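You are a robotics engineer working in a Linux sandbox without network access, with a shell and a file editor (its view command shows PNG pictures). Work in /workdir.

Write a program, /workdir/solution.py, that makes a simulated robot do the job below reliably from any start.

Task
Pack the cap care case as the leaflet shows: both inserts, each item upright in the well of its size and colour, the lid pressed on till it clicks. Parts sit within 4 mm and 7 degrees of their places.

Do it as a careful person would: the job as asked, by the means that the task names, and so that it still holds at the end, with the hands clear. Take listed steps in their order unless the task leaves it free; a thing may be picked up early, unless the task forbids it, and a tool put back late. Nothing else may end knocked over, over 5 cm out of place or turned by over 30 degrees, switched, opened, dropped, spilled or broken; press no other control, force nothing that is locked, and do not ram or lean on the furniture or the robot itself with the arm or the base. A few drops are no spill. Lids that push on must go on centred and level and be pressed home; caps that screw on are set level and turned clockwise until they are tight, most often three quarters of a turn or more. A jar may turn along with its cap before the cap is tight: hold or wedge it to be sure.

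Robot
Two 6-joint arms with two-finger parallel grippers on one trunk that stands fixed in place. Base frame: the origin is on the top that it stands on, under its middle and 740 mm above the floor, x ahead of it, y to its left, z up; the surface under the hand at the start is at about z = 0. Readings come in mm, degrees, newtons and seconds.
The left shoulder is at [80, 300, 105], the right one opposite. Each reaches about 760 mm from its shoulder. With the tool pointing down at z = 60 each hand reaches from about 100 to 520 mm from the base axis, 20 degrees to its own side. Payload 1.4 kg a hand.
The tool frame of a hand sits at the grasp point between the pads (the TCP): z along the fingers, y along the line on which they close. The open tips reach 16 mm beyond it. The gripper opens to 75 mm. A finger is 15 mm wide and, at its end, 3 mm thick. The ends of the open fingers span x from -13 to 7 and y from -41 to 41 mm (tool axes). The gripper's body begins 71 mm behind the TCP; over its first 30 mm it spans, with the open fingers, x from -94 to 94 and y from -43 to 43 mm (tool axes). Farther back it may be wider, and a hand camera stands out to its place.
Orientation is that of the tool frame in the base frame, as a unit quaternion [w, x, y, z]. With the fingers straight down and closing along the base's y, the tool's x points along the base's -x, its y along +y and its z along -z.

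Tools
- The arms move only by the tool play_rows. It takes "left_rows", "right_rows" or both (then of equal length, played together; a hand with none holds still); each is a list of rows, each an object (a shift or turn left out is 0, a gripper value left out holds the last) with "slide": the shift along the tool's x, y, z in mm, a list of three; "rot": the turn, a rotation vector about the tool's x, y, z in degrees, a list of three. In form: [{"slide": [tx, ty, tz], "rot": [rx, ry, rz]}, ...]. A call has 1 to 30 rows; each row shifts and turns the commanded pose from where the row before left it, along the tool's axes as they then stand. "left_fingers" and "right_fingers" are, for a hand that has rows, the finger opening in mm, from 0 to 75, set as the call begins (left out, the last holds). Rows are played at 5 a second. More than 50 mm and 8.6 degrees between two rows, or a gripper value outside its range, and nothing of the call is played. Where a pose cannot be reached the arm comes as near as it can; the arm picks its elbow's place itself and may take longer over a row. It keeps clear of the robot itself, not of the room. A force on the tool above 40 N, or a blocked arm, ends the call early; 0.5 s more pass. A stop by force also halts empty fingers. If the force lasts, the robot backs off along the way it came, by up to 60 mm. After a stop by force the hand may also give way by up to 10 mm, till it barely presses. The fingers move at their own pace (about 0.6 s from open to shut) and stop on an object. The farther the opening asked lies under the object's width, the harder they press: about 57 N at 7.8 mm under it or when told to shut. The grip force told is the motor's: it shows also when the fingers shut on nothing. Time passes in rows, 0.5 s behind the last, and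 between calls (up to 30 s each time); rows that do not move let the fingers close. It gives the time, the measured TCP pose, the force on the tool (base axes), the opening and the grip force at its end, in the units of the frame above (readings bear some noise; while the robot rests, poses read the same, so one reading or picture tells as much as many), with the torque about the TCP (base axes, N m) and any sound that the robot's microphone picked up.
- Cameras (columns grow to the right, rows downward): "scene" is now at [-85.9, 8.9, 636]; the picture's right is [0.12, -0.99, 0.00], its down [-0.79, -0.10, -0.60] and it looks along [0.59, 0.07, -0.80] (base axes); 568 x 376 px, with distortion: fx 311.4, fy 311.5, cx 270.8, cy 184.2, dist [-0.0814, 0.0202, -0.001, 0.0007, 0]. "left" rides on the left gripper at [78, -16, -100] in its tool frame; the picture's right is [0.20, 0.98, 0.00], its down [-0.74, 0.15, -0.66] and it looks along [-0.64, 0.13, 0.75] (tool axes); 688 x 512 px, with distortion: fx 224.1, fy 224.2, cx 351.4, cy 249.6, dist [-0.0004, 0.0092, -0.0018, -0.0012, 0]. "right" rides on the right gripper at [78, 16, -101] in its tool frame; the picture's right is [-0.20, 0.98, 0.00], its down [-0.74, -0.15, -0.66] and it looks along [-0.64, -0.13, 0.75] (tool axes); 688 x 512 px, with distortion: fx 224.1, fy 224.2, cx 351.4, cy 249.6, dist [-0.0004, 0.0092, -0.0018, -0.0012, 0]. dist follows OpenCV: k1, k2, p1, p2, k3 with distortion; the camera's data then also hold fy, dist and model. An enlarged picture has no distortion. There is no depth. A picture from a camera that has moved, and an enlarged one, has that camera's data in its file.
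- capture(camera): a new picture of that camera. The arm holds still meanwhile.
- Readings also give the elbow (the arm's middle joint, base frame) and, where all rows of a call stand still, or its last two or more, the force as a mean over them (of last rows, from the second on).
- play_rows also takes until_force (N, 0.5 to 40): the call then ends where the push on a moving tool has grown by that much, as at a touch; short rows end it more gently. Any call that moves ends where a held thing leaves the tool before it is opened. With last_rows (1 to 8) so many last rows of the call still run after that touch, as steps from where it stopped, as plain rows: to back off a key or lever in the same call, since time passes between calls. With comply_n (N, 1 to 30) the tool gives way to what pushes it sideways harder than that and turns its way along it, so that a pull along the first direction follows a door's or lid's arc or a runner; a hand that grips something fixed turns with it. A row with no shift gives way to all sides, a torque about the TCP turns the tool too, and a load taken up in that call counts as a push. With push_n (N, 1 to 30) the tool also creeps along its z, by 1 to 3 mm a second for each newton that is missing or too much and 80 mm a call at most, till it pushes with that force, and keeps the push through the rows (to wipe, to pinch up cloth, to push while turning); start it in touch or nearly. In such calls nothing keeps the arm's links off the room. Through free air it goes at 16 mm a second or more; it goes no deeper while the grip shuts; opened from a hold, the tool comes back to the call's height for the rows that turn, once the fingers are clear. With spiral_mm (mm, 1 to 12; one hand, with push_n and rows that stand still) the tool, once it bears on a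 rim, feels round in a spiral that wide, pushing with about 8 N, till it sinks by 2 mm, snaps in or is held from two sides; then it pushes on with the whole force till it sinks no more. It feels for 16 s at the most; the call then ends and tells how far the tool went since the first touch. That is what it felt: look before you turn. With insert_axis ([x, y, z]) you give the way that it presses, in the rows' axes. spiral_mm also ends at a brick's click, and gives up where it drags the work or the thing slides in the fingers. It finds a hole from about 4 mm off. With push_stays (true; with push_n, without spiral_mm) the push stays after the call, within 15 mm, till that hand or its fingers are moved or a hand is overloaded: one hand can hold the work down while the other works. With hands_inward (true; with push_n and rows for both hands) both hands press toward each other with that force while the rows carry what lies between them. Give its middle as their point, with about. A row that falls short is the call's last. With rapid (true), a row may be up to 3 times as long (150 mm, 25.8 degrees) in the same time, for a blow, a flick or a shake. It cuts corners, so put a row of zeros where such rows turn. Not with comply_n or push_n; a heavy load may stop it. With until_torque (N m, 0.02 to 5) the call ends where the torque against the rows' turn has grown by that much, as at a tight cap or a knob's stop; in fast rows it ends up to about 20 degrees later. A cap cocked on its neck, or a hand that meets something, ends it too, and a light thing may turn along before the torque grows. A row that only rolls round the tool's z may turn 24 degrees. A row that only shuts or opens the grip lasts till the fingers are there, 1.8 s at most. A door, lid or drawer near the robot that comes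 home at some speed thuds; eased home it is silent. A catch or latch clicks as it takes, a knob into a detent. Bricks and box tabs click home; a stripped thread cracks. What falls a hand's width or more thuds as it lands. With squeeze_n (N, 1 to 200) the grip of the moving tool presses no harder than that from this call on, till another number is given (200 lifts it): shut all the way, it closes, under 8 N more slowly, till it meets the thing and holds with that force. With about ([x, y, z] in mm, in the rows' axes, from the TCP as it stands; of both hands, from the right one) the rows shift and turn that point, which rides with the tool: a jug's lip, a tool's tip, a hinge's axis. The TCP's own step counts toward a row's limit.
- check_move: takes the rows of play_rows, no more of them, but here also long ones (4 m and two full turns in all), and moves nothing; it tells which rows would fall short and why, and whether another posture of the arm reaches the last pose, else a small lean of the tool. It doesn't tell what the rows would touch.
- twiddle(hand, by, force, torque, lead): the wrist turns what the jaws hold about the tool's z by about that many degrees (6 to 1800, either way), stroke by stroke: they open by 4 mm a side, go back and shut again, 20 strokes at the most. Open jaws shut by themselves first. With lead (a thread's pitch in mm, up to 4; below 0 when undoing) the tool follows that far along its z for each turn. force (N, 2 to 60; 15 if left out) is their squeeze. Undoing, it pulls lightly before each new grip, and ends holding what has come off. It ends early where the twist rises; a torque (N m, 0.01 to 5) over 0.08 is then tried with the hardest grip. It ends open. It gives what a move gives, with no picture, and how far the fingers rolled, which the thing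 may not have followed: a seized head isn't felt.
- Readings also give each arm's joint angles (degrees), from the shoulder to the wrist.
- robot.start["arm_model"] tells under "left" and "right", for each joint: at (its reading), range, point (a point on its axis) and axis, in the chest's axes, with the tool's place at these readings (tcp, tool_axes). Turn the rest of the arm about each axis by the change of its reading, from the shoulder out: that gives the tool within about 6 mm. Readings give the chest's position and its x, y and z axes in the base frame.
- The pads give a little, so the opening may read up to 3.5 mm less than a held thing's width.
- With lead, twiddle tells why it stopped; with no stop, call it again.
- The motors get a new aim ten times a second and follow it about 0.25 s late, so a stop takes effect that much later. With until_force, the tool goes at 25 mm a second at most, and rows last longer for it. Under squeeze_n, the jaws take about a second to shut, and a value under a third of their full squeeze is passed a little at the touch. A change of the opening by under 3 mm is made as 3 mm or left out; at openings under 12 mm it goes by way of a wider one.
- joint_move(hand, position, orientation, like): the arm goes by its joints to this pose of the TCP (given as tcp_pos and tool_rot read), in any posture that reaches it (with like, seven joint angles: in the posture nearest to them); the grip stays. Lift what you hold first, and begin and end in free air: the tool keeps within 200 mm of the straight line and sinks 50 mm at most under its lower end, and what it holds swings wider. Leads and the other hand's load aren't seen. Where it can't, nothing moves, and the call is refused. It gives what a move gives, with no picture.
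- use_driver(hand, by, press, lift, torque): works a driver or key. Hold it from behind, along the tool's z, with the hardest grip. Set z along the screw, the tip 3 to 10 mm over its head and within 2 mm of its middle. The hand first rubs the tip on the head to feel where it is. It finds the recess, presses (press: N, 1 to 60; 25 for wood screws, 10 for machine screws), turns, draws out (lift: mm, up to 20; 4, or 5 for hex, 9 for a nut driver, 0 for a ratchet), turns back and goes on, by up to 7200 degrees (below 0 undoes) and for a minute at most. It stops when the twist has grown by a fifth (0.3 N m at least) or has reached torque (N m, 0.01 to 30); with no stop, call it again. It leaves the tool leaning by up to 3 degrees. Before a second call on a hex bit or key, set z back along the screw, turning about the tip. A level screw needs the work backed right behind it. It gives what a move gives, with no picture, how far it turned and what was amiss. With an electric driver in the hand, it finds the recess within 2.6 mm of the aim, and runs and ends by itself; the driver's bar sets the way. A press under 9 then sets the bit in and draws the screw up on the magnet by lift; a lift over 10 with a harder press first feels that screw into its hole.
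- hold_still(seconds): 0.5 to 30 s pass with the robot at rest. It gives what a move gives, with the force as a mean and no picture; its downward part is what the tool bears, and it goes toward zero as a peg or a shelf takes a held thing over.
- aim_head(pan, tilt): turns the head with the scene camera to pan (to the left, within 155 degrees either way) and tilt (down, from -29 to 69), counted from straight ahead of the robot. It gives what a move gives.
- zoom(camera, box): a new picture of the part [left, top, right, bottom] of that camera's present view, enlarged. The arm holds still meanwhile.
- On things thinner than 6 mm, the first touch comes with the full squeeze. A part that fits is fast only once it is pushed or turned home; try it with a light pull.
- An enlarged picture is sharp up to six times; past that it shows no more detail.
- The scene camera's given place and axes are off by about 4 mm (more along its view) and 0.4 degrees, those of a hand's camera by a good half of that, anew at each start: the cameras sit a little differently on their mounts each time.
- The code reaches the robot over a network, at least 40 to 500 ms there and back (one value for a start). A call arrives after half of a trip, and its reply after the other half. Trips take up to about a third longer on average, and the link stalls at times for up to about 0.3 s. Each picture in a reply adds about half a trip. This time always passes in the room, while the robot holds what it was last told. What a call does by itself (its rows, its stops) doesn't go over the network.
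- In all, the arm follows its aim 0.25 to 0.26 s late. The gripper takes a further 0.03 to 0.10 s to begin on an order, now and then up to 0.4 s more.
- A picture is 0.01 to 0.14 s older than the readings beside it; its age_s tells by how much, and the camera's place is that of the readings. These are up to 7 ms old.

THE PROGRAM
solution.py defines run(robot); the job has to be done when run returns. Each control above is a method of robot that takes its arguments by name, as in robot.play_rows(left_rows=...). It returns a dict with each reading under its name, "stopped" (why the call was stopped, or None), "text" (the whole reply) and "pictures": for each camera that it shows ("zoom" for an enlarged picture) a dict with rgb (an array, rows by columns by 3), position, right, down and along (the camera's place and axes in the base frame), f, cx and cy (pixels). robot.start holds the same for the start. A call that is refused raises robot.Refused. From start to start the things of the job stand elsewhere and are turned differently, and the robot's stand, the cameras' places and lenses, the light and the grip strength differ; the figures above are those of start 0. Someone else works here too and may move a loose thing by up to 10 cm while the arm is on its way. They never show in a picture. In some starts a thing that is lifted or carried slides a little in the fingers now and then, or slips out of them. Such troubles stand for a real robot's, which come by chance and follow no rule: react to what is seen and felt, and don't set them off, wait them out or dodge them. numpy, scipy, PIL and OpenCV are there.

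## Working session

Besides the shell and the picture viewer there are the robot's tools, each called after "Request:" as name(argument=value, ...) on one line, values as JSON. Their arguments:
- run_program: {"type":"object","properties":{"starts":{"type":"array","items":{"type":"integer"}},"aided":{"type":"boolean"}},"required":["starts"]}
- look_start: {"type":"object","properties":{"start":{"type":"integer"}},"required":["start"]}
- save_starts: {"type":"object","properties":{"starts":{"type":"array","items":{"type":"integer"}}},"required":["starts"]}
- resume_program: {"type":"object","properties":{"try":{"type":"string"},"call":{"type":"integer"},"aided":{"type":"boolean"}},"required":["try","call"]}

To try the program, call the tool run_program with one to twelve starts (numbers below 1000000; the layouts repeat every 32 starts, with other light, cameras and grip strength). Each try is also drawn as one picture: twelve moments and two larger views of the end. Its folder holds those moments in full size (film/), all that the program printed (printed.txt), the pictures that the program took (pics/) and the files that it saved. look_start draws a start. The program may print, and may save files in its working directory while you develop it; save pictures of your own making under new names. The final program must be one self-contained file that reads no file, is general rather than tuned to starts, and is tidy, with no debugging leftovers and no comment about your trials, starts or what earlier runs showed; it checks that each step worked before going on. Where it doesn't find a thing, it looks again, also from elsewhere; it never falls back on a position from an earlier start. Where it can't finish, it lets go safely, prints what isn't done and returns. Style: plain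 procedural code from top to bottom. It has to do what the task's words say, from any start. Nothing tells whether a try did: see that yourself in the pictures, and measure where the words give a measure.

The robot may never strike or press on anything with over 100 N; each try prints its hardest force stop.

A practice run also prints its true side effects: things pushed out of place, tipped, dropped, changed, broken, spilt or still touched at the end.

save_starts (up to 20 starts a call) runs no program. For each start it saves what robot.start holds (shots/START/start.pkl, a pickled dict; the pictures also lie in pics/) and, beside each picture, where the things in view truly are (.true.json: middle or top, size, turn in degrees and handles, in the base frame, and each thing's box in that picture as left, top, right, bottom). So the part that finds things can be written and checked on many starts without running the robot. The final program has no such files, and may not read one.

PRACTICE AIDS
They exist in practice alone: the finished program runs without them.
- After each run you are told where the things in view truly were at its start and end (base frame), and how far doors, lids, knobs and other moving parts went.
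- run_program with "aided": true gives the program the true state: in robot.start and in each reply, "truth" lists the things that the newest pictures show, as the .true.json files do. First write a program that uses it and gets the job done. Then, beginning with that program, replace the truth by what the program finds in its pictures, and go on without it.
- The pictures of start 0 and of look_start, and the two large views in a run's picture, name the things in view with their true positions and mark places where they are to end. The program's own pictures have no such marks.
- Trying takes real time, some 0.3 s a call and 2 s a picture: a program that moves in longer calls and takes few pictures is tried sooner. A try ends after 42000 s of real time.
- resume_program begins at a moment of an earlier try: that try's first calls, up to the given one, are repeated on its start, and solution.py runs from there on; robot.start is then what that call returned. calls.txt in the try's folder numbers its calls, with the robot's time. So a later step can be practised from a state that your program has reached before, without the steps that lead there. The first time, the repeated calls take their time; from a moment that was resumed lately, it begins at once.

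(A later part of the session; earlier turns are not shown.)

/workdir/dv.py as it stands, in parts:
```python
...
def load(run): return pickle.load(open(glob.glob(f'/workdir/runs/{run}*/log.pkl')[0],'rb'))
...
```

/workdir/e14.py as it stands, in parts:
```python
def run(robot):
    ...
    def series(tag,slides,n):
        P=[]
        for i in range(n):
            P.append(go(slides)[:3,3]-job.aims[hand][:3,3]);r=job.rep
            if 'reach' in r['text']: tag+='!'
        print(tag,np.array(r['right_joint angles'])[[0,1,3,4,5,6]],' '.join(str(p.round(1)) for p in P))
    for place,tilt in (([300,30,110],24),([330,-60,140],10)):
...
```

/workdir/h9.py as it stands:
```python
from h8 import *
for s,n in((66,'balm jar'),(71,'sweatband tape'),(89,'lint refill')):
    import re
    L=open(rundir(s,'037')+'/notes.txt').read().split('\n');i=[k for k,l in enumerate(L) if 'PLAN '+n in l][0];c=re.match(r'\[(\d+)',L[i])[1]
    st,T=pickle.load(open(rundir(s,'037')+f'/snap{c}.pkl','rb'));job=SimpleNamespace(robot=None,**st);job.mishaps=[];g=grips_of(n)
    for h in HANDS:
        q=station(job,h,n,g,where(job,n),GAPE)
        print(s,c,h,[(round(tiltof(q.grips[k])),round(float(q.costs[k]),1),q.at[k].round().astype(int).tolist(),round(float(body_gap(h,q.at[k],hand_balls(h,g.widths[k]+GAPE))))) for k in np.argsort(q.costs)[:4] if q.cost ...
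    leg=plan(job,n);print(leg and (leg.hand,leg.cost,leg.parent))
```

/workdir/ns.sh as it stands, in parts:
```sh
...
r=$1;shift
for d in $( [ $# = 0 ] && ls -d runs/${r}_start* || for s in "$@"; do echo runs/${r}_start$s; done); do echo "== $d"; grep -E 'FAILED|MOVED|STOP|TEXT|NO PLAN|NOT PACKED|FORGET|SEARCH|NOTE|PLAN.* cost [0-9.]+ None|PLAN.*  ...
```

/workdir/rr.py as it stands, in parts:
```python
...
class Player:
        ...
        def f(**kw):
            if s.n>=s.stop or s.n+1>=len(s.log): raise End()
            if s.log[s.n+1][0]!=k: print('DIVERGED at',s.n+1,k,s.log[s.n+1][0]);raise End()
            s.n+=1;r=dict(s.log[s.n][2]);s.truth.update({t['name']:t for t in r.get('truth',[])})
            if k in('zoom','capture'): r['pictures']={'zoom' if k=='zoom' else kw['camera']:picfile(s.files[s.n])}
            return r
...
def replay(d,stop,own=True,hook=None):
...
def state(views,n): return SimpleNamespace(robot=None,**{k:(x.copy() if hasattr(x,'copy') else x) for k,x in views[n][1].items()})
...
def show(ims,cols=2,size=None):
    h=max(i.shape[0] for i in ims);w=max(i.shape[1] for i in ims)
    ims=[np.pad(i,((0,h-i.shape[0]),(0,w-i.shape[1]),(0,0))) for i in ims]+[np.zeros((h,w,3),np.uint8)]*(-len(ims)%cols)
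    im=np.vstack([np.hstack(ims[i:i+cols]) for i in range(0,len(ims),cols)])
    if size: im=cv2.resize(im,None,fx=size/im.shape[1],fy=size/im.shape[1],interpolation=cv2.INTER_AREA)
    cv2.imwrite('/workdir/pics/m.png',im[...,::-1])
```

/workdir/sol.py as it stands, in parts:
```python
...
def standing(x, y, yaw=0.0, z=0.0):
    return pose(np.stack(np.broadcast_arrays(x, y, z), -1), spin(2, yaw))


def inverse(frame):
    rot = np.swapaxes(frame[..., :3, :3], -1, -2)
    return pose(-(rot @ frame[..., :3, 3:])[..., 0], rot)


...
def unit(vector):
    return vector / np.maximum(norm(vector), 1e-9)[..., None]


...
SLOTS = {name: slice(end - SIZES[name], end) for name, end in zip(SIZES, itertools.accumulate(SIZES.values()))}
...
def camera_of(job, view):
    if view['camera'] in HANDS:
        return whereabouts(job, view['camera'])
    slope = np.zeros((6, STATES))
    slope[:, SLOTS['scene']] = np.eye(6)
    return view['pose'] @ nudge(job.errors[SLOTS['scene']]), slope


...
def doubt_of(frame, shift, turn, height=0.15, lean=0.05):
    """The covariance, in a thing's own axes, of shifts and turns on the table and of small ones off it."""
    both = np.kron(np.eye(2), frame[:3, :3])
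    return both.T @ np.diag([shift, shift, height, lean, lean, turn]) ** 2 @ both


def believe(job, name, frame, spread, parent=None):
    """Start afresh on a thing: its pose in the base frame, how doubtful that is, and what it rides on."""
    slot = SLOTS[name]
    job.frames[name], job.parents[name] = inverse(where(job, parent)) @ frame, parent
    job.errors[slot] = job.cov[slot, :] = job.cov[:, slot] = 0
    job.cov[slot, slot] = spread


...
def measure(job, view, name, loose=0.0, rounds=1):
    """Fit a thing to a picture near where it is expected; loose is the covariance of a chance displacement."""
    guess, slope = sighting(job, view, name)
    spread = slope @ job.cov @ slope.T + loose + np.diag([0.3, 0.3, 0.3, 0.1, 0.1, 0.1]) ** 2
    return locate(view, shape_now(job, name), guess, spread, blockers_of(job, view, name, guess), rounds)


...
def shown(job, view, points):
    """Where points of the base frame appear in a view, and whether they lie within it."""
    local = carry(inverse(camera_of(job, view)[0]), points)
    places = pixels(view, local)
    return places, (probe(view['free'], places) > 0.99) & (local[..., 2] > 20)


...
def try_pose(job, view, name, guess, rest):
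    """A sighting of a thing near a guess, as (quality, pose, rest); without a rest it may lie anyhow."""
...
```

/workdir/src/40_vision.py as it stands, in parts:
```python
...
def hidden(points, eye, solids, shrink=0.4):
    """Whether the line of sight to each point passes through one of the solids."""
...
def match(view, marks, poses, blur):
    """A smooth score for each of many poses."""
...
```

View /workdir/runs/047_start146/film.png

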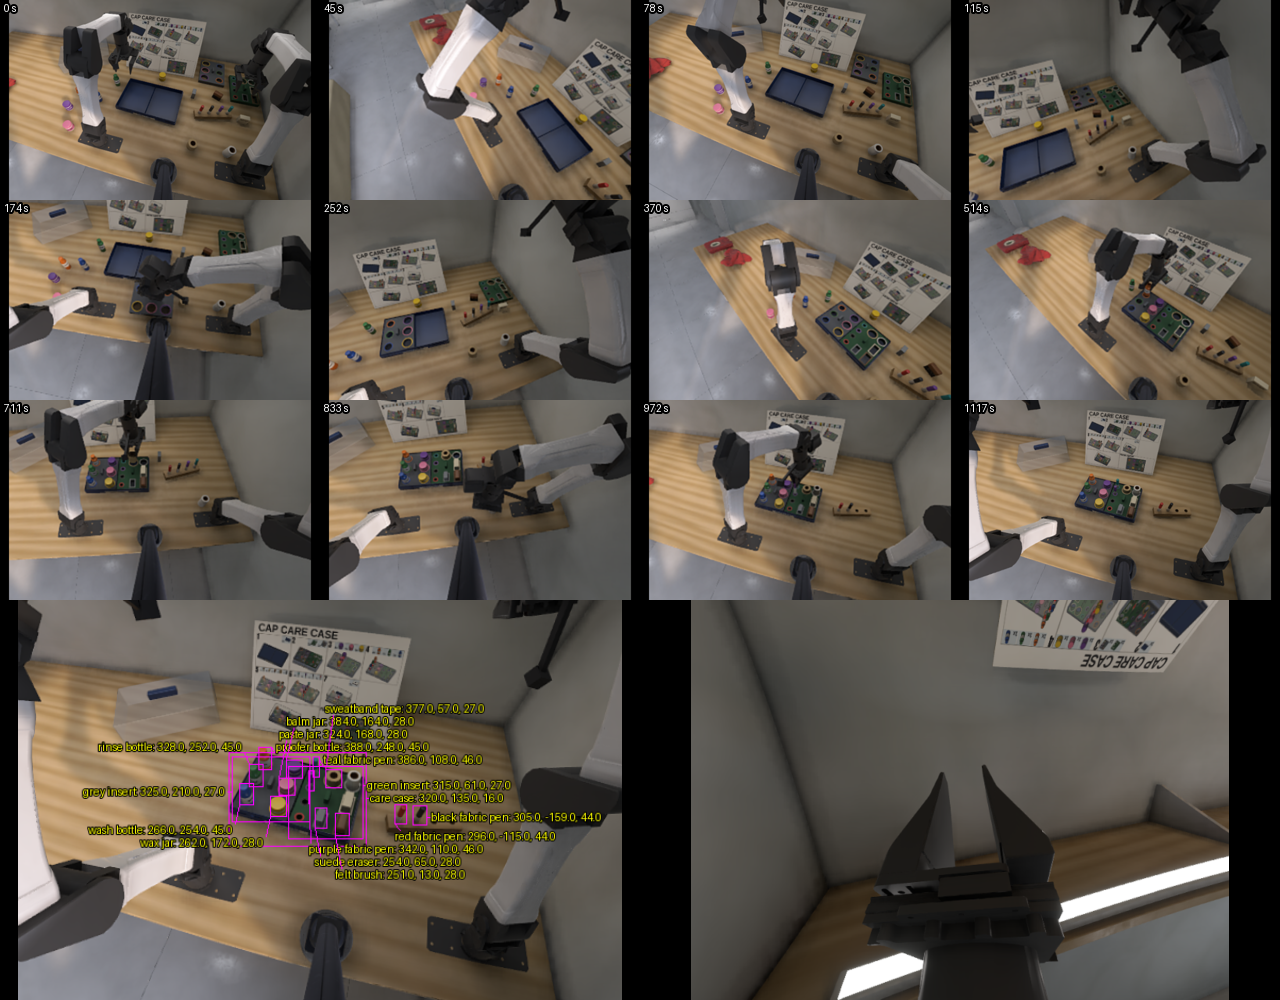

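```bash
cd /workdir && cat > t.py <<'EOF'
from rr import *
for d in sorted(glob.glob('runs/042_*')+glob.glob('runs/04[167]_*')):
    if not os.path.exists(d+'/log.pkl'): continue
    log=pickle.load(open(d+'/log.pkl','rb'))
    plans=[(int(m[1]),m[2]) for l in open(d+'/notes.txt') for m in [re.match(r'\[(\d+)\] PLAN (.*? cost \S+ \S+)',l)] if m]
    low={}
    for n,(k,kw,r) in enumerate(log):
        if k!='play_rows': continue
        for h in('left','right'):
            if h+'_rows' in kw and r[h+'_joint angles'][3]<33:
                p=[x for x in plans if x[0]<n][-1:]
                low.setdefault(p[0] if p else None,[]).append(round(r[h+'_joint angles'][3]))
    for k,v in list(low.items())[:4]: print(d[5:],k,v[:9])
EOF
python3 t.py | cut -c1-150; grep -l "plan(" h*.py g*.py 2>/dev/null | tr '\n' ' '
```

```text
041_start104 (52, 'grey insert right  tilt 16 lean 0 w 12 cost 0.3 care') [31]
041_start104 (526, 'case lid left held tilt 38 lean 1 w 25 cost 1.2 care') [32, 27, 29, 25, 24, 23, 26, 25, 27]
041_start105 (39, 'grey insert right  tilt 31 lean 8 w 12 cost 3.1 care') [28, 31]
041_start105 (209, 'green insert right  tilt 16 lean 0 w 12 cost 0.5 care') [32, 33, 31]
041_start105 (537, 'purple fabric pen right  tilt 16 lean 0 w 14 cost 0.3 green') [32, 30]
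041_start110 (549, 'case lid left  tilt 38 lean 8 w 24 cost 5.3 care') [18]
041_start111 (73, 'green insert right  tilt 50 lean -8 w 12 cost 3.1 None') [31]
041_start111 (480, 'case lid left  tilt 38 lean 0 w 24 cost 2.7 care') [19, 32]
041_start112 (47, 'grey insert right  tilt 24 lean 0 w 12 cost 0.9 care') [30]
041_start113 (203, 'paste jar left  tilt 16 lean 0 w 38 cost 1.0 grey') [32]
041_start113 (618, 'case lid left  tilt 38 lean 0 w 24 cost 2.4 care') [28]
041_start116 (510, 'case lid left  tilt 38 lean 0 w 24 cost 3.9 care') [28]
041_start121 (207, 'proofer bottle left  tilt 31 lean 0 w 30 cost 0.6 grey') [27]
042_start117 (120, 'green insert right  tilt 50 lean -16 w 12 cost 5.7 None') [33, 32]
042_start118 (77, 'green insert right  tilt 38 lean 0 w 12 cost 2.1 care') [32, 30]
042_start118 (478, 'case lid left held tilt 24 lean 2 w 25 cost 0.2 care') [32]
042_start122 (115, 'green insert right  tilt 38 lean 0 w 12 cost 2.2 care') [31, 33, 31]
042_start122 (182, 'paste jar left  tilt 16 lean 0 w 38 cost 0.4 grey') [30, 31]
042_start122 (529, 'case lid left  tilt 38 lean 0 w 24 cost 1.8 care') [19]
042_start123 (49, 'grey insert right  tilt 38 lean 0 w 12 cost 2.3 care') [30, 30]
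042_start124 (45, 'grey insert right  tilt 38 lean 0 w 32 cost 4.3 care') [30, 23]
046_start135 (334, 'sweatband tape left  tilt 38 lean 0 w 40 cost 7.7 green') [32]
046_start136 (536, 'case lid left held tilt 38 lean 2 w 25 cost 1.3 care') [22, 30]
046_start136 (545, 'case lid left held tilt 27 lean -1 w 25 cost 0.6 None') [32]
046_start136 (568, 'case lid right  tilt 31 lean 0 w 24 cost 1.8 care') [29, 31]
046_start137 (98, 'green insert right  tilt 16 lean 0 w 12 cost 0.6 care') [29, 29]
047_start136 (498, 'case lid left  tilt 38 lean 8 w 24 cost 4.7 care') [23, 30]
047_start138 (348, 'felt brush left  tilt 31 lean 0 w 22 cost 1.9 green') [31]
047_start143 (90, 'green insert right  tilt 50 lean -8 w 12 cost 3.2 None') [28]
047_start143 (474, 'case lid left  tilt 38 lean 0 w 24 cost 2.7 care') [32]
047_start144 (43, 'grey insert right  tilt 24 lean 0 w 12 cost 0.9 care') [32]
047_start145 (56, 'grey insert right  tilt 24 lean 0 w 12 cost 0.6 care') [32]
047_start145 (197, 'paste jar left  tilt 16 lean 0 w 38 cost 0.9 grey') [33, 31]
047_start146 (505, 'purple fabric pen right  tilt 16 lean 0 w 14 cost 0.3 green') [26, 29, 30, 32, 32, 22]
047_start146 (534, 'purple fabric pen left  tilt 8 lean 0 w 14 cost 0.0 green') [2]
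047_start146 (558, 'black fabric pen right  tilt 16 lean 0 w 14 cost 0.1 green') [0]
047_start146 (560, 'black fabric pen right  tilt 16 lean 0 w 14 cost 0.1 green') [0]
047_start148 (501, 'case lid left  tilt 38 lean 8 w 24 cost 4.9 care') [27, 19]
047_start148 (532, 'case lid right  tilt 24 lean 0 w 24 cost 1.2 care') [33]
h10.py h8.py h9.py 
```

```bash
cd /workdir && wc -l h8.py h9.py h10.py; cat h10.py; echo ------; cat h8.py | head -50
```

```text
  24 h8.py
   9 h9.py
  21 h10.py
  54 total
from h8 import *
# fallen things: lay one down at random and plan till it is home
rnd=np.random.default_rng(int(sys.argv[1]))
for trial in range(int(sys.argv[2])):
    d=rnd.choice(sorted(glob.glob('runs/037_start*')));L=open(d+'/notes.txt').read().split('\n');import re
    C=[(re.match(r'\[(\d+)',l)[1],n) for l in L for n in ITEMS if 'PLAN '+n in l]
    C=[c for c in C if os.path.exists(d+f'/snap{c[0]}.pkl')]
    if not C: continue
    c,n=C[rnd.integers(len(C))];st,T=pickle.load(open(d+f'/snap{c}.pkl','rb'));job=SimpleNamespace(robot=None,**st);job.mishaps=[]
    rest=rests_of(n)[1]
    for _ in range(50):
        p=where(job,n)[:2,3]+rnd.normal(size=2)*40;f=standing(*p,rnd.uniform(0,360))@rest
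        if gaps_of(carry(f,body_balls(n)[:,:3])[None],0,obstacles(job,'left',[n])+[bounded(t) for t in TURRETS])[0]>5: break
    believe(job,n,f,np.eye(6));out=[];t=time.time()
    for hop in range(5):
        leg=plan(job,n)
        if leg is None: out.append('FAIL');break
        g=where(job,leg.parent)@leg.target;out.append(f"{leg.hand[0]} t{np.degrees(np.arccos(-leg.grip[2,2])):.0f} c{leg.cost:.1f} {'home' if leg.parent else 'up' if lean_of(g)<45 else 'side'}")
        believe(job,n,g,np.eye(6),leg.parent)
        if leg.parent: break
    print(d[-2:],n,p.round(),f'{time.time()-t:.0f}s',' | '.join(out),flush=True)
------
from rp import *
ORDER=[n for n in ITEMS if n!='lint refill' and n not in PENS]+['lint refill']+PENS+['case lid']
def tiltof(G): return float(np.degrees(np.arctan2(-G[2,0],-G[2,2])))
def sim(s,verbose=False):
    job,T=loadjob(rundir(s,'01[567]'));out=[];t0=time.time();job.mishaps=[]
    job.walls[0][3,3]=-740;job.walls[1][1,3]-=10*(s in(43,45))
    if s==52: believe(job,"lint refill",standing(349,-680),np.eye(6))
    for n in sorted(BAYS,key=lambda n:-(where(job,'care case')@place_of(n)[1])[1,3])+ORDER:
        for hop in range(4):
            t=time.time();leg=plan(job,n);p,l=place_of(n)
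            if leg is None:
                g=grips_of(n)
                ok=[[int((station(job,h,n,g,f,gp).costs<NEVER).sum()) for h in HANDS] for f,gp,ls in ((where(job,n),GAPE,LEANS if n in LARGE else (0,)),(where(job,p)@l,RELEASE,(0,)))]
                out.append(f'FAIL {n} {ok} at {where(job,n)[:2,3].round()} {yaw_of(where(job,n)):.0f}');believe(job,n,where(job,p)@l,np.eye(6),p);break
            lean=abs(np.degrees(np.arcsin(leg.grip[2,1])))
            done=leg.parent==p and norm(leg.target[:3,3]-l[:3,3])<1 and (n not in BAYS or abs(yaw_of(leg.target))<1)
            if verbose: print(n,leg.hand,'tilt',round(tiltof(leg.grip)),'lean',round(lean),'w',leg.width,'cost',round(leg.cost,1),leg.parent,leg.lift,leg.rise,round(time.time()-t,1))
            elif not done or leg.cost>5 or lean>1: out.append(f'{n[:5]}:{"" if done else "R" if leg.parent is None else "B"}{leg.hand[0]} t{tiltof(leg.grip):.0f}{f" L{lean:.0f}" if lean>1 else ""} c{leg.cost:.1f}')
            believe(job,n,where(job,leg.parent)@leg.target,np.eye(6),leg.parent)
            if done: break
        job.packed.append(n)
    print(s,s%32,f'{time.time()-t0:.0f}s',' | '.join(out),flush=True)
if __name__=='__main__':
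    for s in sys.argv[1:]: sim(int(s),len(sys.argv)==2)
```

```bash
cd /workdir && awk -F'[][]' '$2>=280 && $2<=316' runs/047_start139/notes.txt | sed -E 's/\.0([],) ])/\1/g; s/ +/ /g' | cut -c1-170 | head -20; cat > t.py <<'EOF'
from rr import *
d='/workdir/runs/047_start139'
job,S,views=replay(d,315)
ims=[]
for n in sorted(views):
    if n<283: continue
    v=views[n][0];j=state(views,n)
    T=S.standing(64,-489,0);seen=S.inverse(S.camera_of(j,v)[0])@T
    p,ins=S.shown(j,v,np.array([[64,-489,21.]]))
    if not ins[0]: continue
    j.frames.pop('sweatband tape',None);j.parents.pop('sweatband tape',None)
    q=S.try_pose(j,v,'sweatband tape',T,np.eye(4))
    S.believe(j,'sweatband tape',T,S.doubt_of(T,2,2));f=S.measure(j,v,'sweatband tape')
    print(n,v['camera'],round(v['f']),p[0],'q %.2f'%q[0],f and ['%.2f'%f[k] for k in('support','quality','share')])
    r=int(60*v['f']/seen[2,3]);x,y=np.int32(p[0]);im=np.pad(v['rgb'],((r,r),(r,r),(0,0)))[y:y+2*r,x:x+2*r]
    im=cv2.resize(im,(300,300),interpolation=cv2.INTER_CUBIC);cv2.putText(im,str(n),(5,20),0,.6,(255,255,0),2);ims.append(im)
show(ims,5)
EOF
OMP_NUM_THREADS=1 python3 t.py
```

```text
[280] check left proofer bottle 0.87/0.8 [ 0.3 0.1 0. -0. 0. -0. ] cam 0.6
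[280] put ([453, 1, 45], 175, 0) [452.5 -1.7 6. ]
[280] PACKED proofer bottle ([453, 1, 45], 175, 0)
[280] snap
[280] PLAN rinse bottle left tilt 16 lean 0 w 30 cost 0.1 grey insert [-42.1 -0. -0. ] 1s ([156, -107, 39], -88, 0) [ 155.4 -107.7 -0.1]
[285] CHECK FAILED scene sweatband tape 0.38/0.8 0.37/0.8 [0. 0. 0. 0. 0. 0.] cam 0.0
[285] FORGET sweatband tape ([64, -489, 21], 26, 0)
[285] TAKE FAILED 45.7 ([156, -107, 39], -88, 0) [-19.3 56.9 -59.9 -3.6 1.3 -4. ]
[314] SEARCH sweatband tape 44s ([64, -489, 21], 26, 0) (array([685.6, 83.7, 20. ]), 90)
[314] PLAN rinse bottle left tilt 16 lean 0 w 30 cost 0.1 grey insert [-42.1 -0. -0. ] 1s ([156, -107, 39], -88, 0) [ 155.4 -107.7 -0.1]
283 scene 425 [546.2 210.5] q 0.24 ['0.38', '0.24', '0.74']
285 scene 1782 [283.7 185.9] q 0.26 ['0.37', '0.26', '0.85']
288 scene 814 [284.  174.6] q 0.25 ['0.37', '0.25', '0.85']
305 scene 298 [428.4 205. ] q 0.36 ['0.51', '0.36', '0.86']
307 scene 598 [281.4 265.3] q 0.18 ['0.30', '0.18', '0.82']
```

View /workdir/pics/m.png

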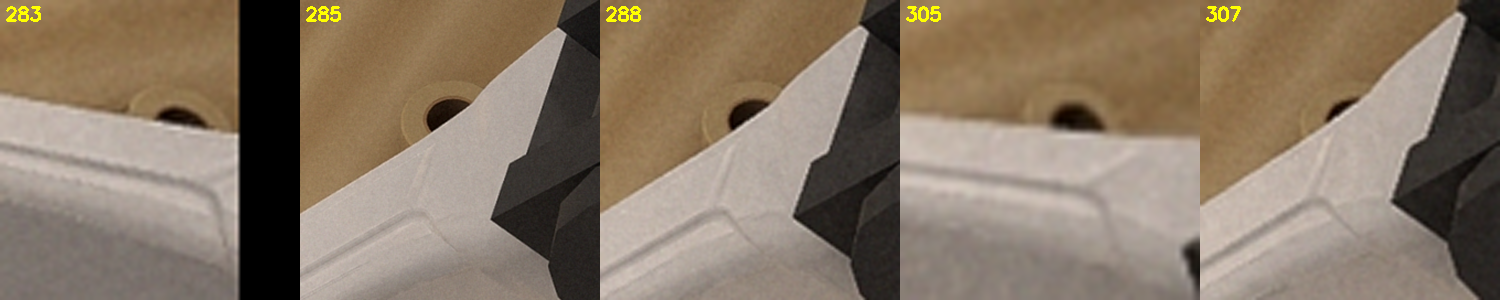

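```bash
cd /workdir && cat > t.py <<'EOF'
from rr import *
d='/workdir/runs/047_start139'
job,S,views=replay(d,316)
ims=[]
print(sorted(views)[-22:])
def overlay(n,grow=0):
    v=views[n][0];j=state(views,n);cam=S.camera_of(j,v)[0];H,W=v['rgb'].shape[:2]
    u,w=np.meshgrid(np.arange(W),np.arange(H));rays=np.stack([(u-v['cx'])/v['f'],(w-v['cy'])/v['f'],u*0+1],-1).reshape(-1,3)@cam[:3,:3].T
    P=cam[:3,3]+S.unit(rays)*1200
    im=v['rgb'].copy()
    for i,s in enumerate(v['arms']):
        m=S.hidden(P,cam[:3,3],[s],0).reshape(H,W)
        cv2.drawContours(im,cv2.findContours(np.uint8(m),cv2.RETR_LIST,cv2.CHAIN_APPROX_NONE)[0],-1,(255,0,0),1)
    cv2.putText(im,str(n),(5,20),0,.6,(255,255,0),2);return im
last=max(k for k in views if k<=314)
ims=[overlay(288),overlay(307),overlay(283),views[last][0]['rgb']]
print([ (k,views[k][0]['camera']) for k in views if k>=308], state(views,288).joints, job.robot.log[287][2]['right_joint angles'], state(views,288).errors[S.SLOTS['right']])
show(ims,2)
EOF
OMP_NUM_THREADS=1 python3 t.py
```

```text
[283, 285, 288, 290, 292, 294, 296, 297, 299, 300, 301, 303, 304, 305, 307, 308, 310, 312, 314]
[(308, 'scene'), (310, 'scene'), (312, 'scene'), (314, 'scene')] {'left': array([ -1.1, -35.1,  79.9,  20.4,  88.8,   0.6]), 'right': array([  0.2, -34.9,  79.3,  20.6,  90.3,  -0. ])} [0.5, -35.0, 0.0, 79.4, 20.5, 90.6, -0.2] [ -0.   -0.7   0.4  -4.8   0.3  -5.7   0.1   0.    0.3   0.2 -19.8   5.    1.   -0.5   0.    0.   -0.    0.    0.   -0.   -0.    0.   -0.1   0.9   2.8   0.1   0.2   0.1]
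```

```bash
cd /workdir; wc -l src/*.py; cat src/30_arm.py
```

```text
   104 src/10_base.py
   265 src/20_shapes.py
   123 src/30_arm.py
   215 src/40_vision.py
   312 src/45_belief.py
   210 src/50_find.py
   152 src/55_clear.py
    86 src/60_move.py
   250 src/65_plan.py
    73 src/70_survey.py
   291 src/80_handle.py
   153 src/90_run.py
  2234 total
# ---------------------------------------------------------------- the arms

HANDS = {'left': -1, 'right': 1}
LOW = np.array([-148.0, -88, 17, -88, 2, -118])
HIGH = np.array([173.0, 118, 175, 88, 178, 118])
WRIST_TO_TCP = np.array([44.0, 0.0, 166.3])
DOWN = np.diag([-1.0, 1.0, -1.0])
UPPER_ARM, FOREARM, FOREARM_CRANK = 264.0, np.hypot(245, 60), np.arctan2(60, 245)


def arm_base(hand):
    return np.array([60.0, -300.0 * HANDS[hand], 105.0])


def links(hand, joints):
    """The poses of the five links and of the tool, for one set of joint angles or for many."""
    side, q = HANDS[hand], np.moveaxis(np.asarray(joints, float), -1, 0)
    turret = pose(arm_base(hand), spin(2, side * q[0]))
    upper = turret @ pose([20, 0, 0], spin(1, q[1]))
    fore = upper @ pose([0, 0, UPPER_ARM], spin(1, q[2] - 90))
    wrist = fore @ pose([245, 0, 60], spin(1, q[3] - 90))
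    neck = wrist @ pose([0, 0, -74], DOWN @ spin(0, side * (q[4] - 90)))
    return turret, upper, fore, wrist, neck, neck @ pose(rot=spin(2, side * q[5])) @ pose(WRIST_TO_TCP)


def tool_of(hand, joints):
    return links(hand, joints)[-1]


def joints_of(hand, tool):
    """The joint angles for tool poses; out of reach, the arm is straight, with the elbow past its limit."""
    side, rot = HANDS[hand], tool[..., :3, :3]
    centre = tool[..., :3, 3] - rot @ WRIST_TO_TCP - arm_base(hand)
    swing = np.degrees(np.arctan2(centre[..., 1], centre[..., 0]))
    rot = spin(2, -swing) @ rot
    lean = np.degrees(np.arcsin(np.clip(-rot[..., 1, 2], -1, 1)))
    pitch = np.degrees(np.arctan2(-rot[..., 0, 2], -rot[..., 2, 2]))
    rest = np.swapaxes(spin(1, pitch) @ DOWN @ spin(0, lean), -1, -2) @ rot
    out = norm(centre[..., :2]) - 20 + 74 * np.sin(np.radians(pitch))
    up = centre[..., 2] + 74 * np.cos(np.radians(pitch))
    bend = np.arccos(np.clip((out ** 2 + up ** 2 - UPPER_ARM ** 2 - FOREARM ** 2) / (2 * UPPER_ARM * FOREARM), -1, 1))
    shoulder = np.degrees(np.arctan2(out, up) - np.arctan2(FOREARM * np.sin(bend), UPPER_ARM + FOREARM * np.cos(bend)))
    elbow = np.degrees(bend + FOREARM_CRANK)
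    wrist = wrap(pitch + 180 - shoulder - elbow)
    return np.stack([side * swing, shoulder, elbow, wrist, 90 + side * lean, side * yaw_of(rest)], -1)


def slack(joints):
    """How many degrees the joints stay short of their limits and the elbow short of straight."""
    low, high = np.maximum(LOW, [-148, -88, 24, -88, 12, -118]), np.minimum(HIGH, [173, 118, 175, 88, 168, 118])
    return np.minimum(joints - low, high - joints).min(-1)


def grip_turn(yaw, tilt):
    """The tool's axes: fingers down and closing across yaw, then tilted toward yaw about the line they close on."""
    return spin(2, yaw) @ spin(1, -np.asarray(tilt, float)) @ DOWN


def tool_read(reply, hand):
    w, x, y, z = reply[hand + '_tool_rot']
    return pose(reply[hand + '_tcp_pos'], Rotation.from_quat([x, y, z, w]).as_matrix())


def joint_line(hand, start, goal, length=40.0, angle=7.0):
    """Joint angles from start to goal, in steps that move the tool by that length and angle at most."""
    tools = tool_of(hand, np.linspace(start, goal, 25))
    steps = step_of(inverse(tools[:-1]) @ tools[1:])
    count = 24 * max(norm(steps[:, :3]).max() / length, norm(steps[:, 3:]).max() / angle)
    return np.linspace(start, goal, int(count) + 2)[1:]


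def gravity(hand, joints):
    """The torque (N m) that the arm's own weight puts on joints 2 to 5."""
    turret, upper, fore, wrist, neck, tool = links(hand, joints)
    pivots = [frame[..., :3, 3] for frame in (upper, fore, wrist, neck)]
    centres = [(a + b) / 2 for a, b in zip(pivots, pivots[1:])] + [carry(tool, [[-38, 0, -90]])[..., 0, :]]
    axes = [turret[..., :3, 1]] * 3 + [HANDS[hand] * neck[..., :3, 0]]
    torques = []
    for j in range(4):
        lever = sum(mass * (centre - pivots[j]) for mass, centre in zip((1.4, 1.0, 0.8, 0.6)[j:], centres[j:]))
        torques.append(0.00981 * (lever[..., 0] * axes[j][..., 1] - lever[..., 1] * axes[j][..., 0]))
    return np.stack(torques, -1)


def ball_row(start, end, radius, count):
    return np.c_[np.linspace(start, end, count), np.full(count, radius)]


# The finger from tip to root: z in the tool's axes, x of its back edge, thickness. Its front edge is at x = 7.
FINGER = np.array([[16, -9, 3], [6, -13, 4], [-4, -19, 6], [-12, -25, 7.5], [-20, -32, 9], [-30, -42, 12],
                   [-40, -52, 16], [-50, -68, 21], [-60, -95, 26], [-72, -95, 30]], float)
FINGER_POINTS = np.array([(x, y, z) for z, back, thick in FINGER for y in (0, thick)
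                          for x in np.linspace(back, 7, int((7 - back) / (9 if z > -35 else 14)) + 2)])
FINGER_PLANES = np.unique(ConvexHull(FINGER_POINTS).equations.round(4), axis=0) * [1, 1, 1, -1]
PALM_BALLS = np.vstack([ball_row((-85, y, -85), (-4, y, -85), 15, 6) for y in (-36, -12, 12, 36)]
                       + [ball_row((-44, 0, -166), (-44, 0, -115), 34, 3)])
LINK_BALLS = [np.zeros((0, 4)), ball_row((0, 0, 120), (0, 0, 264), 42, 5), ball_row((30, 0, 50), (245, 0, 60), 40, 7),
              np.vstack([ball_row((0, 0, -35), (0, 0, -74), 42, 2), ball_row((45, 0, -74), (75, 0, -74), 37, 2)]),
              np.zeros((0, 4))]
LINK_BOXES = [(0, box_planes((-34, -34, -105), (34, 34, -35))), (0, box_planes((-20, -42, -40), (50, 42, 30))),
              (1, box_planes((-22, -28, 0), (22, 28, 240))), (2, box_planes((-40, -40, -32), (32, 40, 60))),
              (2, box_planes((0, -25, 38), (275, 25, 85))), (3, box_planes((-35, -35, -105), (35, 35, 0))),
              (3, box_planes((35, -32, -106), (100, 32, -42))), (4, box_planes((-30, -30, 0), (30, 30, 70)))]
TURRETS = [box_planes(arm_base(hand) - (55, 55, 105), arm_base(hand) + 55) for hand in HANDS]
STAND = [box_planes((-45, -45, 0), (45, 45, 60)), box_planes((-120, -25, 0), (10, 25, 200)),
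         box_planes((22, 198, -5), (98, 402, 8)), box_planes((22, -402, -5), (98, -198, 8))]
MAST = box_planes((-200, -40, 150), (-80, 40, 700))


def hand_balls(hand, opening):
    """The gripper and its camera as balls (x, y, z, radius) in the tool's axes."""
    finger = np.c_[FINGER_POINTS + [0, opening / 2, 0], np.zeros(len(FINGER_POINTS))]
    lens = (84, 16 * HANDS[hand], -107)
    return np.vstack([finger, finger * [1, -1, 1, 1], PALM_BALLS, [[*lens, 21]], ball_row((-10, 0, -150), lens, 9, 7)])


def hand_solids(opening):
    """The fingers and the palm as solids in the tool's axes."""
    finger = FINGER_PLANES + np.outer(FINGER_PLANES[:, 1], [0, 0, 0, opening / 2])
    half = max(50, opening / 2 + 30)
    return [finger, finger * [1, -1, 1, 1], box_planes((-100, -half, -101), (11, half, -70))]
```

```bash
cd /workdir; cat src/55_clear.py src/60_move.py
```

```text
# ---------------------------------------------------------------- keeping clear

PARK = np.array([0.0, -35, 80, 20, 90, 0])
ASIDE = np.array([0.0, 15, 40, 80, 90, 0])
CRUISE = np.array([0.0, -10, 80, 78, 90, 0])
WIDE_BERTH = 22.0


def other_hand(hand):
    return 'left' if hand == 'right' else 'right'


def parked(job, hand):
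    return norm(tool_of(hand, job.joints[hand])[:3, 3] - tool_of(hand, job.park)[:3, 3]) < 45


def bounded(planes):
    """A solid with the middle and the half sizes of a box round it."""
    centre = np.linalg.lstsq(planes[:, :3], planes[:, 3], rcond=None)[0]
    reach = planes[:, 3] - planes[:, :3] @ centre
    return planes, centre, np.minimum(0.5 * reach @ np.abs(planes[:, :3]), 1.75 * reach.max())


def obstacles(job, hand, without=(), now=False):
    """All that a hand has to keep clear of, with the other arm parked or as it stands now."""
    other = other_hand(hand)
    frames = links(other, job.joints[other] if now else job.park)
    solids = [moved_planes(frames[link], box) for link, box in LINK_BOXES]
    solids += STAND + [MAST] + job.walls + solids_of(job, set(job.frames) - set(without))
    return [bounded(planes) for planes in solids]


def gaps_of(points, radii, solids, enough=40.0):
    """For each set of balls: the narrowest gap between them and the solids, up to what is enough."""
    flat, sizes = points.reshape(-1, 3), np.broadcast_to(radii, points.shape[:-1]).ravel()
    gaps = np.full(len(flat), enough)
    if len(flat):
        low, high = flat.min(0) - sizes.max() - enough, flat.max(0) + sizes.max() + enough
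        for planes, centre, half in solids:
            if (centre + half > low).all() and (centre - half < high).all():
                near = np.flatnonzero(flat[:, 2] - sizes < centre[2] + half[2] + enough)
                for axis in (1, 0):
                    near = near[np.abs(flat[near, axis] - centre[axis]) - sizes[near] < half[axis] + enough]
                gaps[near] = np.minimum(gaps[near], (planes[:, :3] @ flat[near].T - planes[:, 3:]).max(0) - sizes[near])
    return gaps.reshape(points.shape[:-1]).min(-1)


def body_gap(job, hand, joints, balls):
    """The gap between the balls that ride with a tool and the zones round each arm's foot and upper arm."""
    frames, other, gaps = links(hand, joints), other_hand(hand), []
    rods = [(pose(arm_base(arm)), (0, -73, -78), (0, 73, -78), 47) for arm in HANDS]
    rods += [(upper, (0, 0, 0), (0, 0, UPPER_ARM), 46) for upper in (frames[1], links(other, job.park)[1])]
    for frame, low, high, radius in rods:
        local = carry(inverse(frame) @ frames[-1], balls[:, :3])
        gaps.append((norm(local - np.clip(local, low, high)) - 0.6 * balls[:, 3]).min(-1) - radius)
    return np.min(gaps, 0)


def clearance(job, hand, joints, balls, solids):
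    """The narrowest gap round an arm, and round the balls that ride with its tool, for many sets of joint angles."""
    frames = true_links(job, hand, joints)
    groups = [(frames[-1], balls)] + list(zip(frames, LINK_BALLS))
    points = np.concatenate([carry(frame, group[:, :3]) for frame, group in groups], -2)
    radii = np.concatenate([group[:, 3] for _, group in groups])
    over_table = (points[..., 2] - radii).min(-1)
    return np.min([gaps_of(points, radii, solids), over_table, body_gap(job, hand, joints, balls)], 0)


def body_balls(name):
    """A thing's outside as balls in its own axes."""
    shape = SHAPES[name]
    if name in ITEMS:
        ring = contour(shape['a'], shape['b'], 8)[0]
        points = np.vstack([ring + z * UP for z in np.linspace(0, shape['height'], 7)] + [np.zeros((1, 3))])
        return np.c_[points, np.zeros(len(points))]
    a, b, top = (72, 92, INSERT_TOP) if name in BAYS else (154, 99, LID_TOP)
    points = [contour(a, b, 9)[0] + z * UP for z in np.linspace(0, top, 2 + int(top / 30))]
    points.append([(x, y, z) for x in (-a, a) for y in (-b, b) for z in (0, top)])
    face = list(itertools.product(np.arange(12 - a, a, 12), np.arange(12 - b, b, 12), [0 if name in BAYS else top - 2]))
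    points.append(face if name in BAYS else face[::5])
    points = np.vstack(points)
    return np.c_[points, np.zeros(len(points))]


def loaded_balls(hand, opening, name, grip):
    """The hand and a thing that it holds with the tool posed so in the thing's axes; a leaning grip may creep."""
    body, lean = body_balls(name), np.degrees(np.arcsin(grip[2, 1]))
    creep = nudge(np.r_[0, 0, 0, lean * unit(np.cross(UP, grip[:3, 1]))])
    straight = pose(grip[:3, 3]) @ creep @ pose(rot=grip[:3, :3])
    bodies = [np.c_[carry(inverse(way), body[:, :3]), body[:, 3]] for way in (grip, straight)[:1 + (abs(lean) > 4)]]
    return np.vstack([hand_balls(hand, opening), *bodies])


def workable(hand, joints):
    """Degrees to spare in the joints; none where the wrist would come back over the arm's base."""
    wrist = carry(inverse(links(hand, joints)[0]) @ links(hand, joints)[4], np.zeros((1, 3)))[..., 0, 0]
    return np.minimum(slack(joints), wrist - 50)


def route(job, hand, start, goal, balls, solids):
    """Joint angles to pass on a free way from start to goal, the goal included; None if none is found."""
    random = np.random.default_rng([len(job.packed), len(job.mishaps)])
    ends = np.array([start, goal])
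    marks = np.array([[0, 0, 0], [84, 0, -107], [-95, 0, -70], [0, 60, 0]])
    end_gaps, end_places = clearance(job, hand, ends, balls, solids), tool_of(hand, ends)[:, :3, 3]

    def passable(joints, berth):
        away = norm(tool_of(hand, joints)[:, None, :3, 3] - end_places)
        wanted = np.minimum(berth, (np.minimum(end_gaps, 0.8 * end_gaps) - 0.5 + berth / 120 * away).min(1))
        bent = workable(hand, joints) > min(2, workable(hand, ends).min() - 1)
        bent &= joints[:, 2] > min(42, ends[:, 2].min() - 1)
        return bent & (clearance(job, hand, joints, balls, solids) >= wanted)

    for berth, count in ((WIDE_BERTH, 30), (WIDE_BERTH / 2, 120), (WIDE_BERTH / 4, 300)):
        nodes = [ends]
        for end in ends:
            tool = tool_of(hand, end)
            nodes.append(joints_of(hand, pose(np.outer((20, 40, 70, 100), UP)) @ tool))
            nodes.append(joints_of(hand, tool @ pose(np.outer((-25, -50, -90), UP))))
            high = np.r_[end[0], CRUISE[1:5], end[5]]
            nodes.append(np.linspace(end, high, 5)[1:])
            toward = end + (high - end) * random.uniform(0, 1, (count, 1)) ** 2
            scatter = random.normal(size=(count, 6)) * [14, 14, 16, 22, 14, 25]
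            nodes.append(toward + scatter * random.uniform(0.1, 1.2, (count, 1)))
        between = np.linspace(start, goal, count)
        upward = CRUISE + random.normal(size=(count, 6)) * 14 - between
        between[:, 1:5] += upward[:, 1:5] * random.uniform(0.3, 1.2, (count, 1))
        nodes = np.vstack(nodes + [between])
        nodes = nodes[(np.arange(len(nodes)) < 2) | passable(nodes, berth)]
        places = carry(tool_of(hand, nodes), marks)
        lengths = np.maximum(norm(places[:, None] - places).max(-1), 2.5 * np.abs(nodes[:, None] - nodes).max(-1))
        costs, tried = lengths + 40, set()
        while len(tried) < 5 * count:
            before = dijkstra(costs, indices=0, return_predecessors=True)[1]
            if before[1] < 0:
                break
            way = [1]
            while way[0]:
                way.insert(0, before[way[0]])
            for i, j in zip(way, way[1:]):
                if (i, j) not in tried:
                    tried.add((i, j))
                    line = np.linspace(nodes[i], nodes[j], int(lengths[i, j] / max(berth / 2, 7)) + 3)[1:-1]
                    if not (passable(line[::4], berth).all() and passable(line, berth).all()):
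                        costs[i, j] = costs[j, i] = 0
                        costs[:, [i, j]] += 20 * (costs[:, [i, j]] > 0)
                        break
            else:
                return nodes[way[1:]]
    return None


# ---------------------------------------------------------------- moving


def take_reply(job, reply):
    job.reply = reply
    job.clicked |= any(sound in str(reply.get('heard')) for sound in ('snap', 'click'))
    for hand in HANDS:
        note_joints(job, hand, tool_read(reply, hand))
        job.openings[hand] = reply[hand + '_opening']


def play(job, hand, aims, **options):
    """Command the tool through these poses; false if the robot stopped on the way or fell short.

    job.aims keeps the commanded axes, in which rows count, and the place that the tool has truly got to.
    """
    if 'fingers' in options:
        options[hand + '_fingers'] = float(np.clip(options.pop('fingers'), 0, 75))
    for first in range(0, len(aims), 30):
        rows, last = [], job.aims[hand]
        for aim in aims[first:first + 30]:
            step = step_of(inverse(last) @ aim).round(1)
            rows.append(dict(slide=step[:3].tolist(), rot=step[3:].tolist()))
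            last = last @ nudge(step)
        try:
            take_reply(job, job.robot.play_rows(**{hand + '_rows': rows}, **options))
        except job.robot.Refused:
            return False
        miss = step_of(inverse(last) @ tool_read(job.reply, hand))
        job.aims[hand] = last @ nudge(np.r_[miss[:3], miss[3:] * (0.2 if norm(miss[3:]) < 3 else 1)])
        if job.reply['stopped'] or norm(miss[:3]) > 25 or norm(miss[3:]) > 10:
            return False
    return True


def glide(job, hand, tools, pace, **options):
    """Take the tool in straight lines through these true poses, or as near as it reaches, by so many mm a row."""
    aims, read = [job.aims[hand]], tool_of(hand, job.joints[hand])
    for goal in tool_of(hand, np.clip(joints_for(job, hand, np.reshape(tools, (-1, 4, 4))), LOW, HIGH)):
        step = step_of(inverse(read) @ goal)
        count = int(max(norm(step[:3]) / pace, norm(step[3:]) / 4)) + 1
        aims += list(aims[-1] @ nudge(np.outer(np.arange(1, count + 1) / count, step)))
        read = goal
    return play(job, hand, aims[1:], **options)


def follow(job, hand, waypoints, **options):
    """Go by the joints through these joint angles, slowing down at each."""
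    aims, last = [], joints_of(hand, job.aims[hand])
    for joints in waypoints:
        count = len(joint_line(hand, last, joints)) + 2
        shares = np.cumsum(np.r_[0.35, 0.7, np.ones(max(count - 3, 0)), 0.7, 0.25])
        aims += list(tool_of(hand, last + np.outer(shares / shares[-1], joints - last)))
        last = joints
    return play(job, hand, aims, **options)


def held_balls(job, hand, opening):
    for name in job.frames:
        if job.parents[name] == hand:
            return loaded_balls(hand, opening, name, inverse(where(job, name)) @ true_tool(job, hand)), [name]
    return hand_balls(hand, opening), []


def travel(job, hand, goal, berth=0.0, **options):
    """Take an arm along a free way to these joint angles, with the other one parked.

    With a berth, it stops short of them where the gap round it falls under that.
    """
    if goal is not job.park and not park(job, other_hand(hand)):
        return False
    balls, held = held_balls(job, hand, max(job.openings[hand], options.get('fingers', 0)))
    solids, goal = obstacles(job, hand, held, now=True), np.clip(goal, LOW, HIGH)
    way = route(job, hand, job.joints[hand], goal, balls, solids)
    if way is not None and berth:
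        line = np.concatenate([np.linspace(a, b, 41)[1:] for a, b in zip([job.joints[hand], *way], way)])
        away = norm(tool_of(hand, line)[:, :3, 3] - tool_of(hand, goal)[:3, 3])
        last = np.argmax(np.append((clearance(job, hand, line, balls, solids) < berth)[1:] & (away[1:] < 90), True))
        way = [*way[:last // 40], line[last]]
    return way is not None and follow(job, hand, way, **options)


def park(job, *hands):
    return all([parked(job, hand) or travel(job, hand, job.park) for hand in hands])
```

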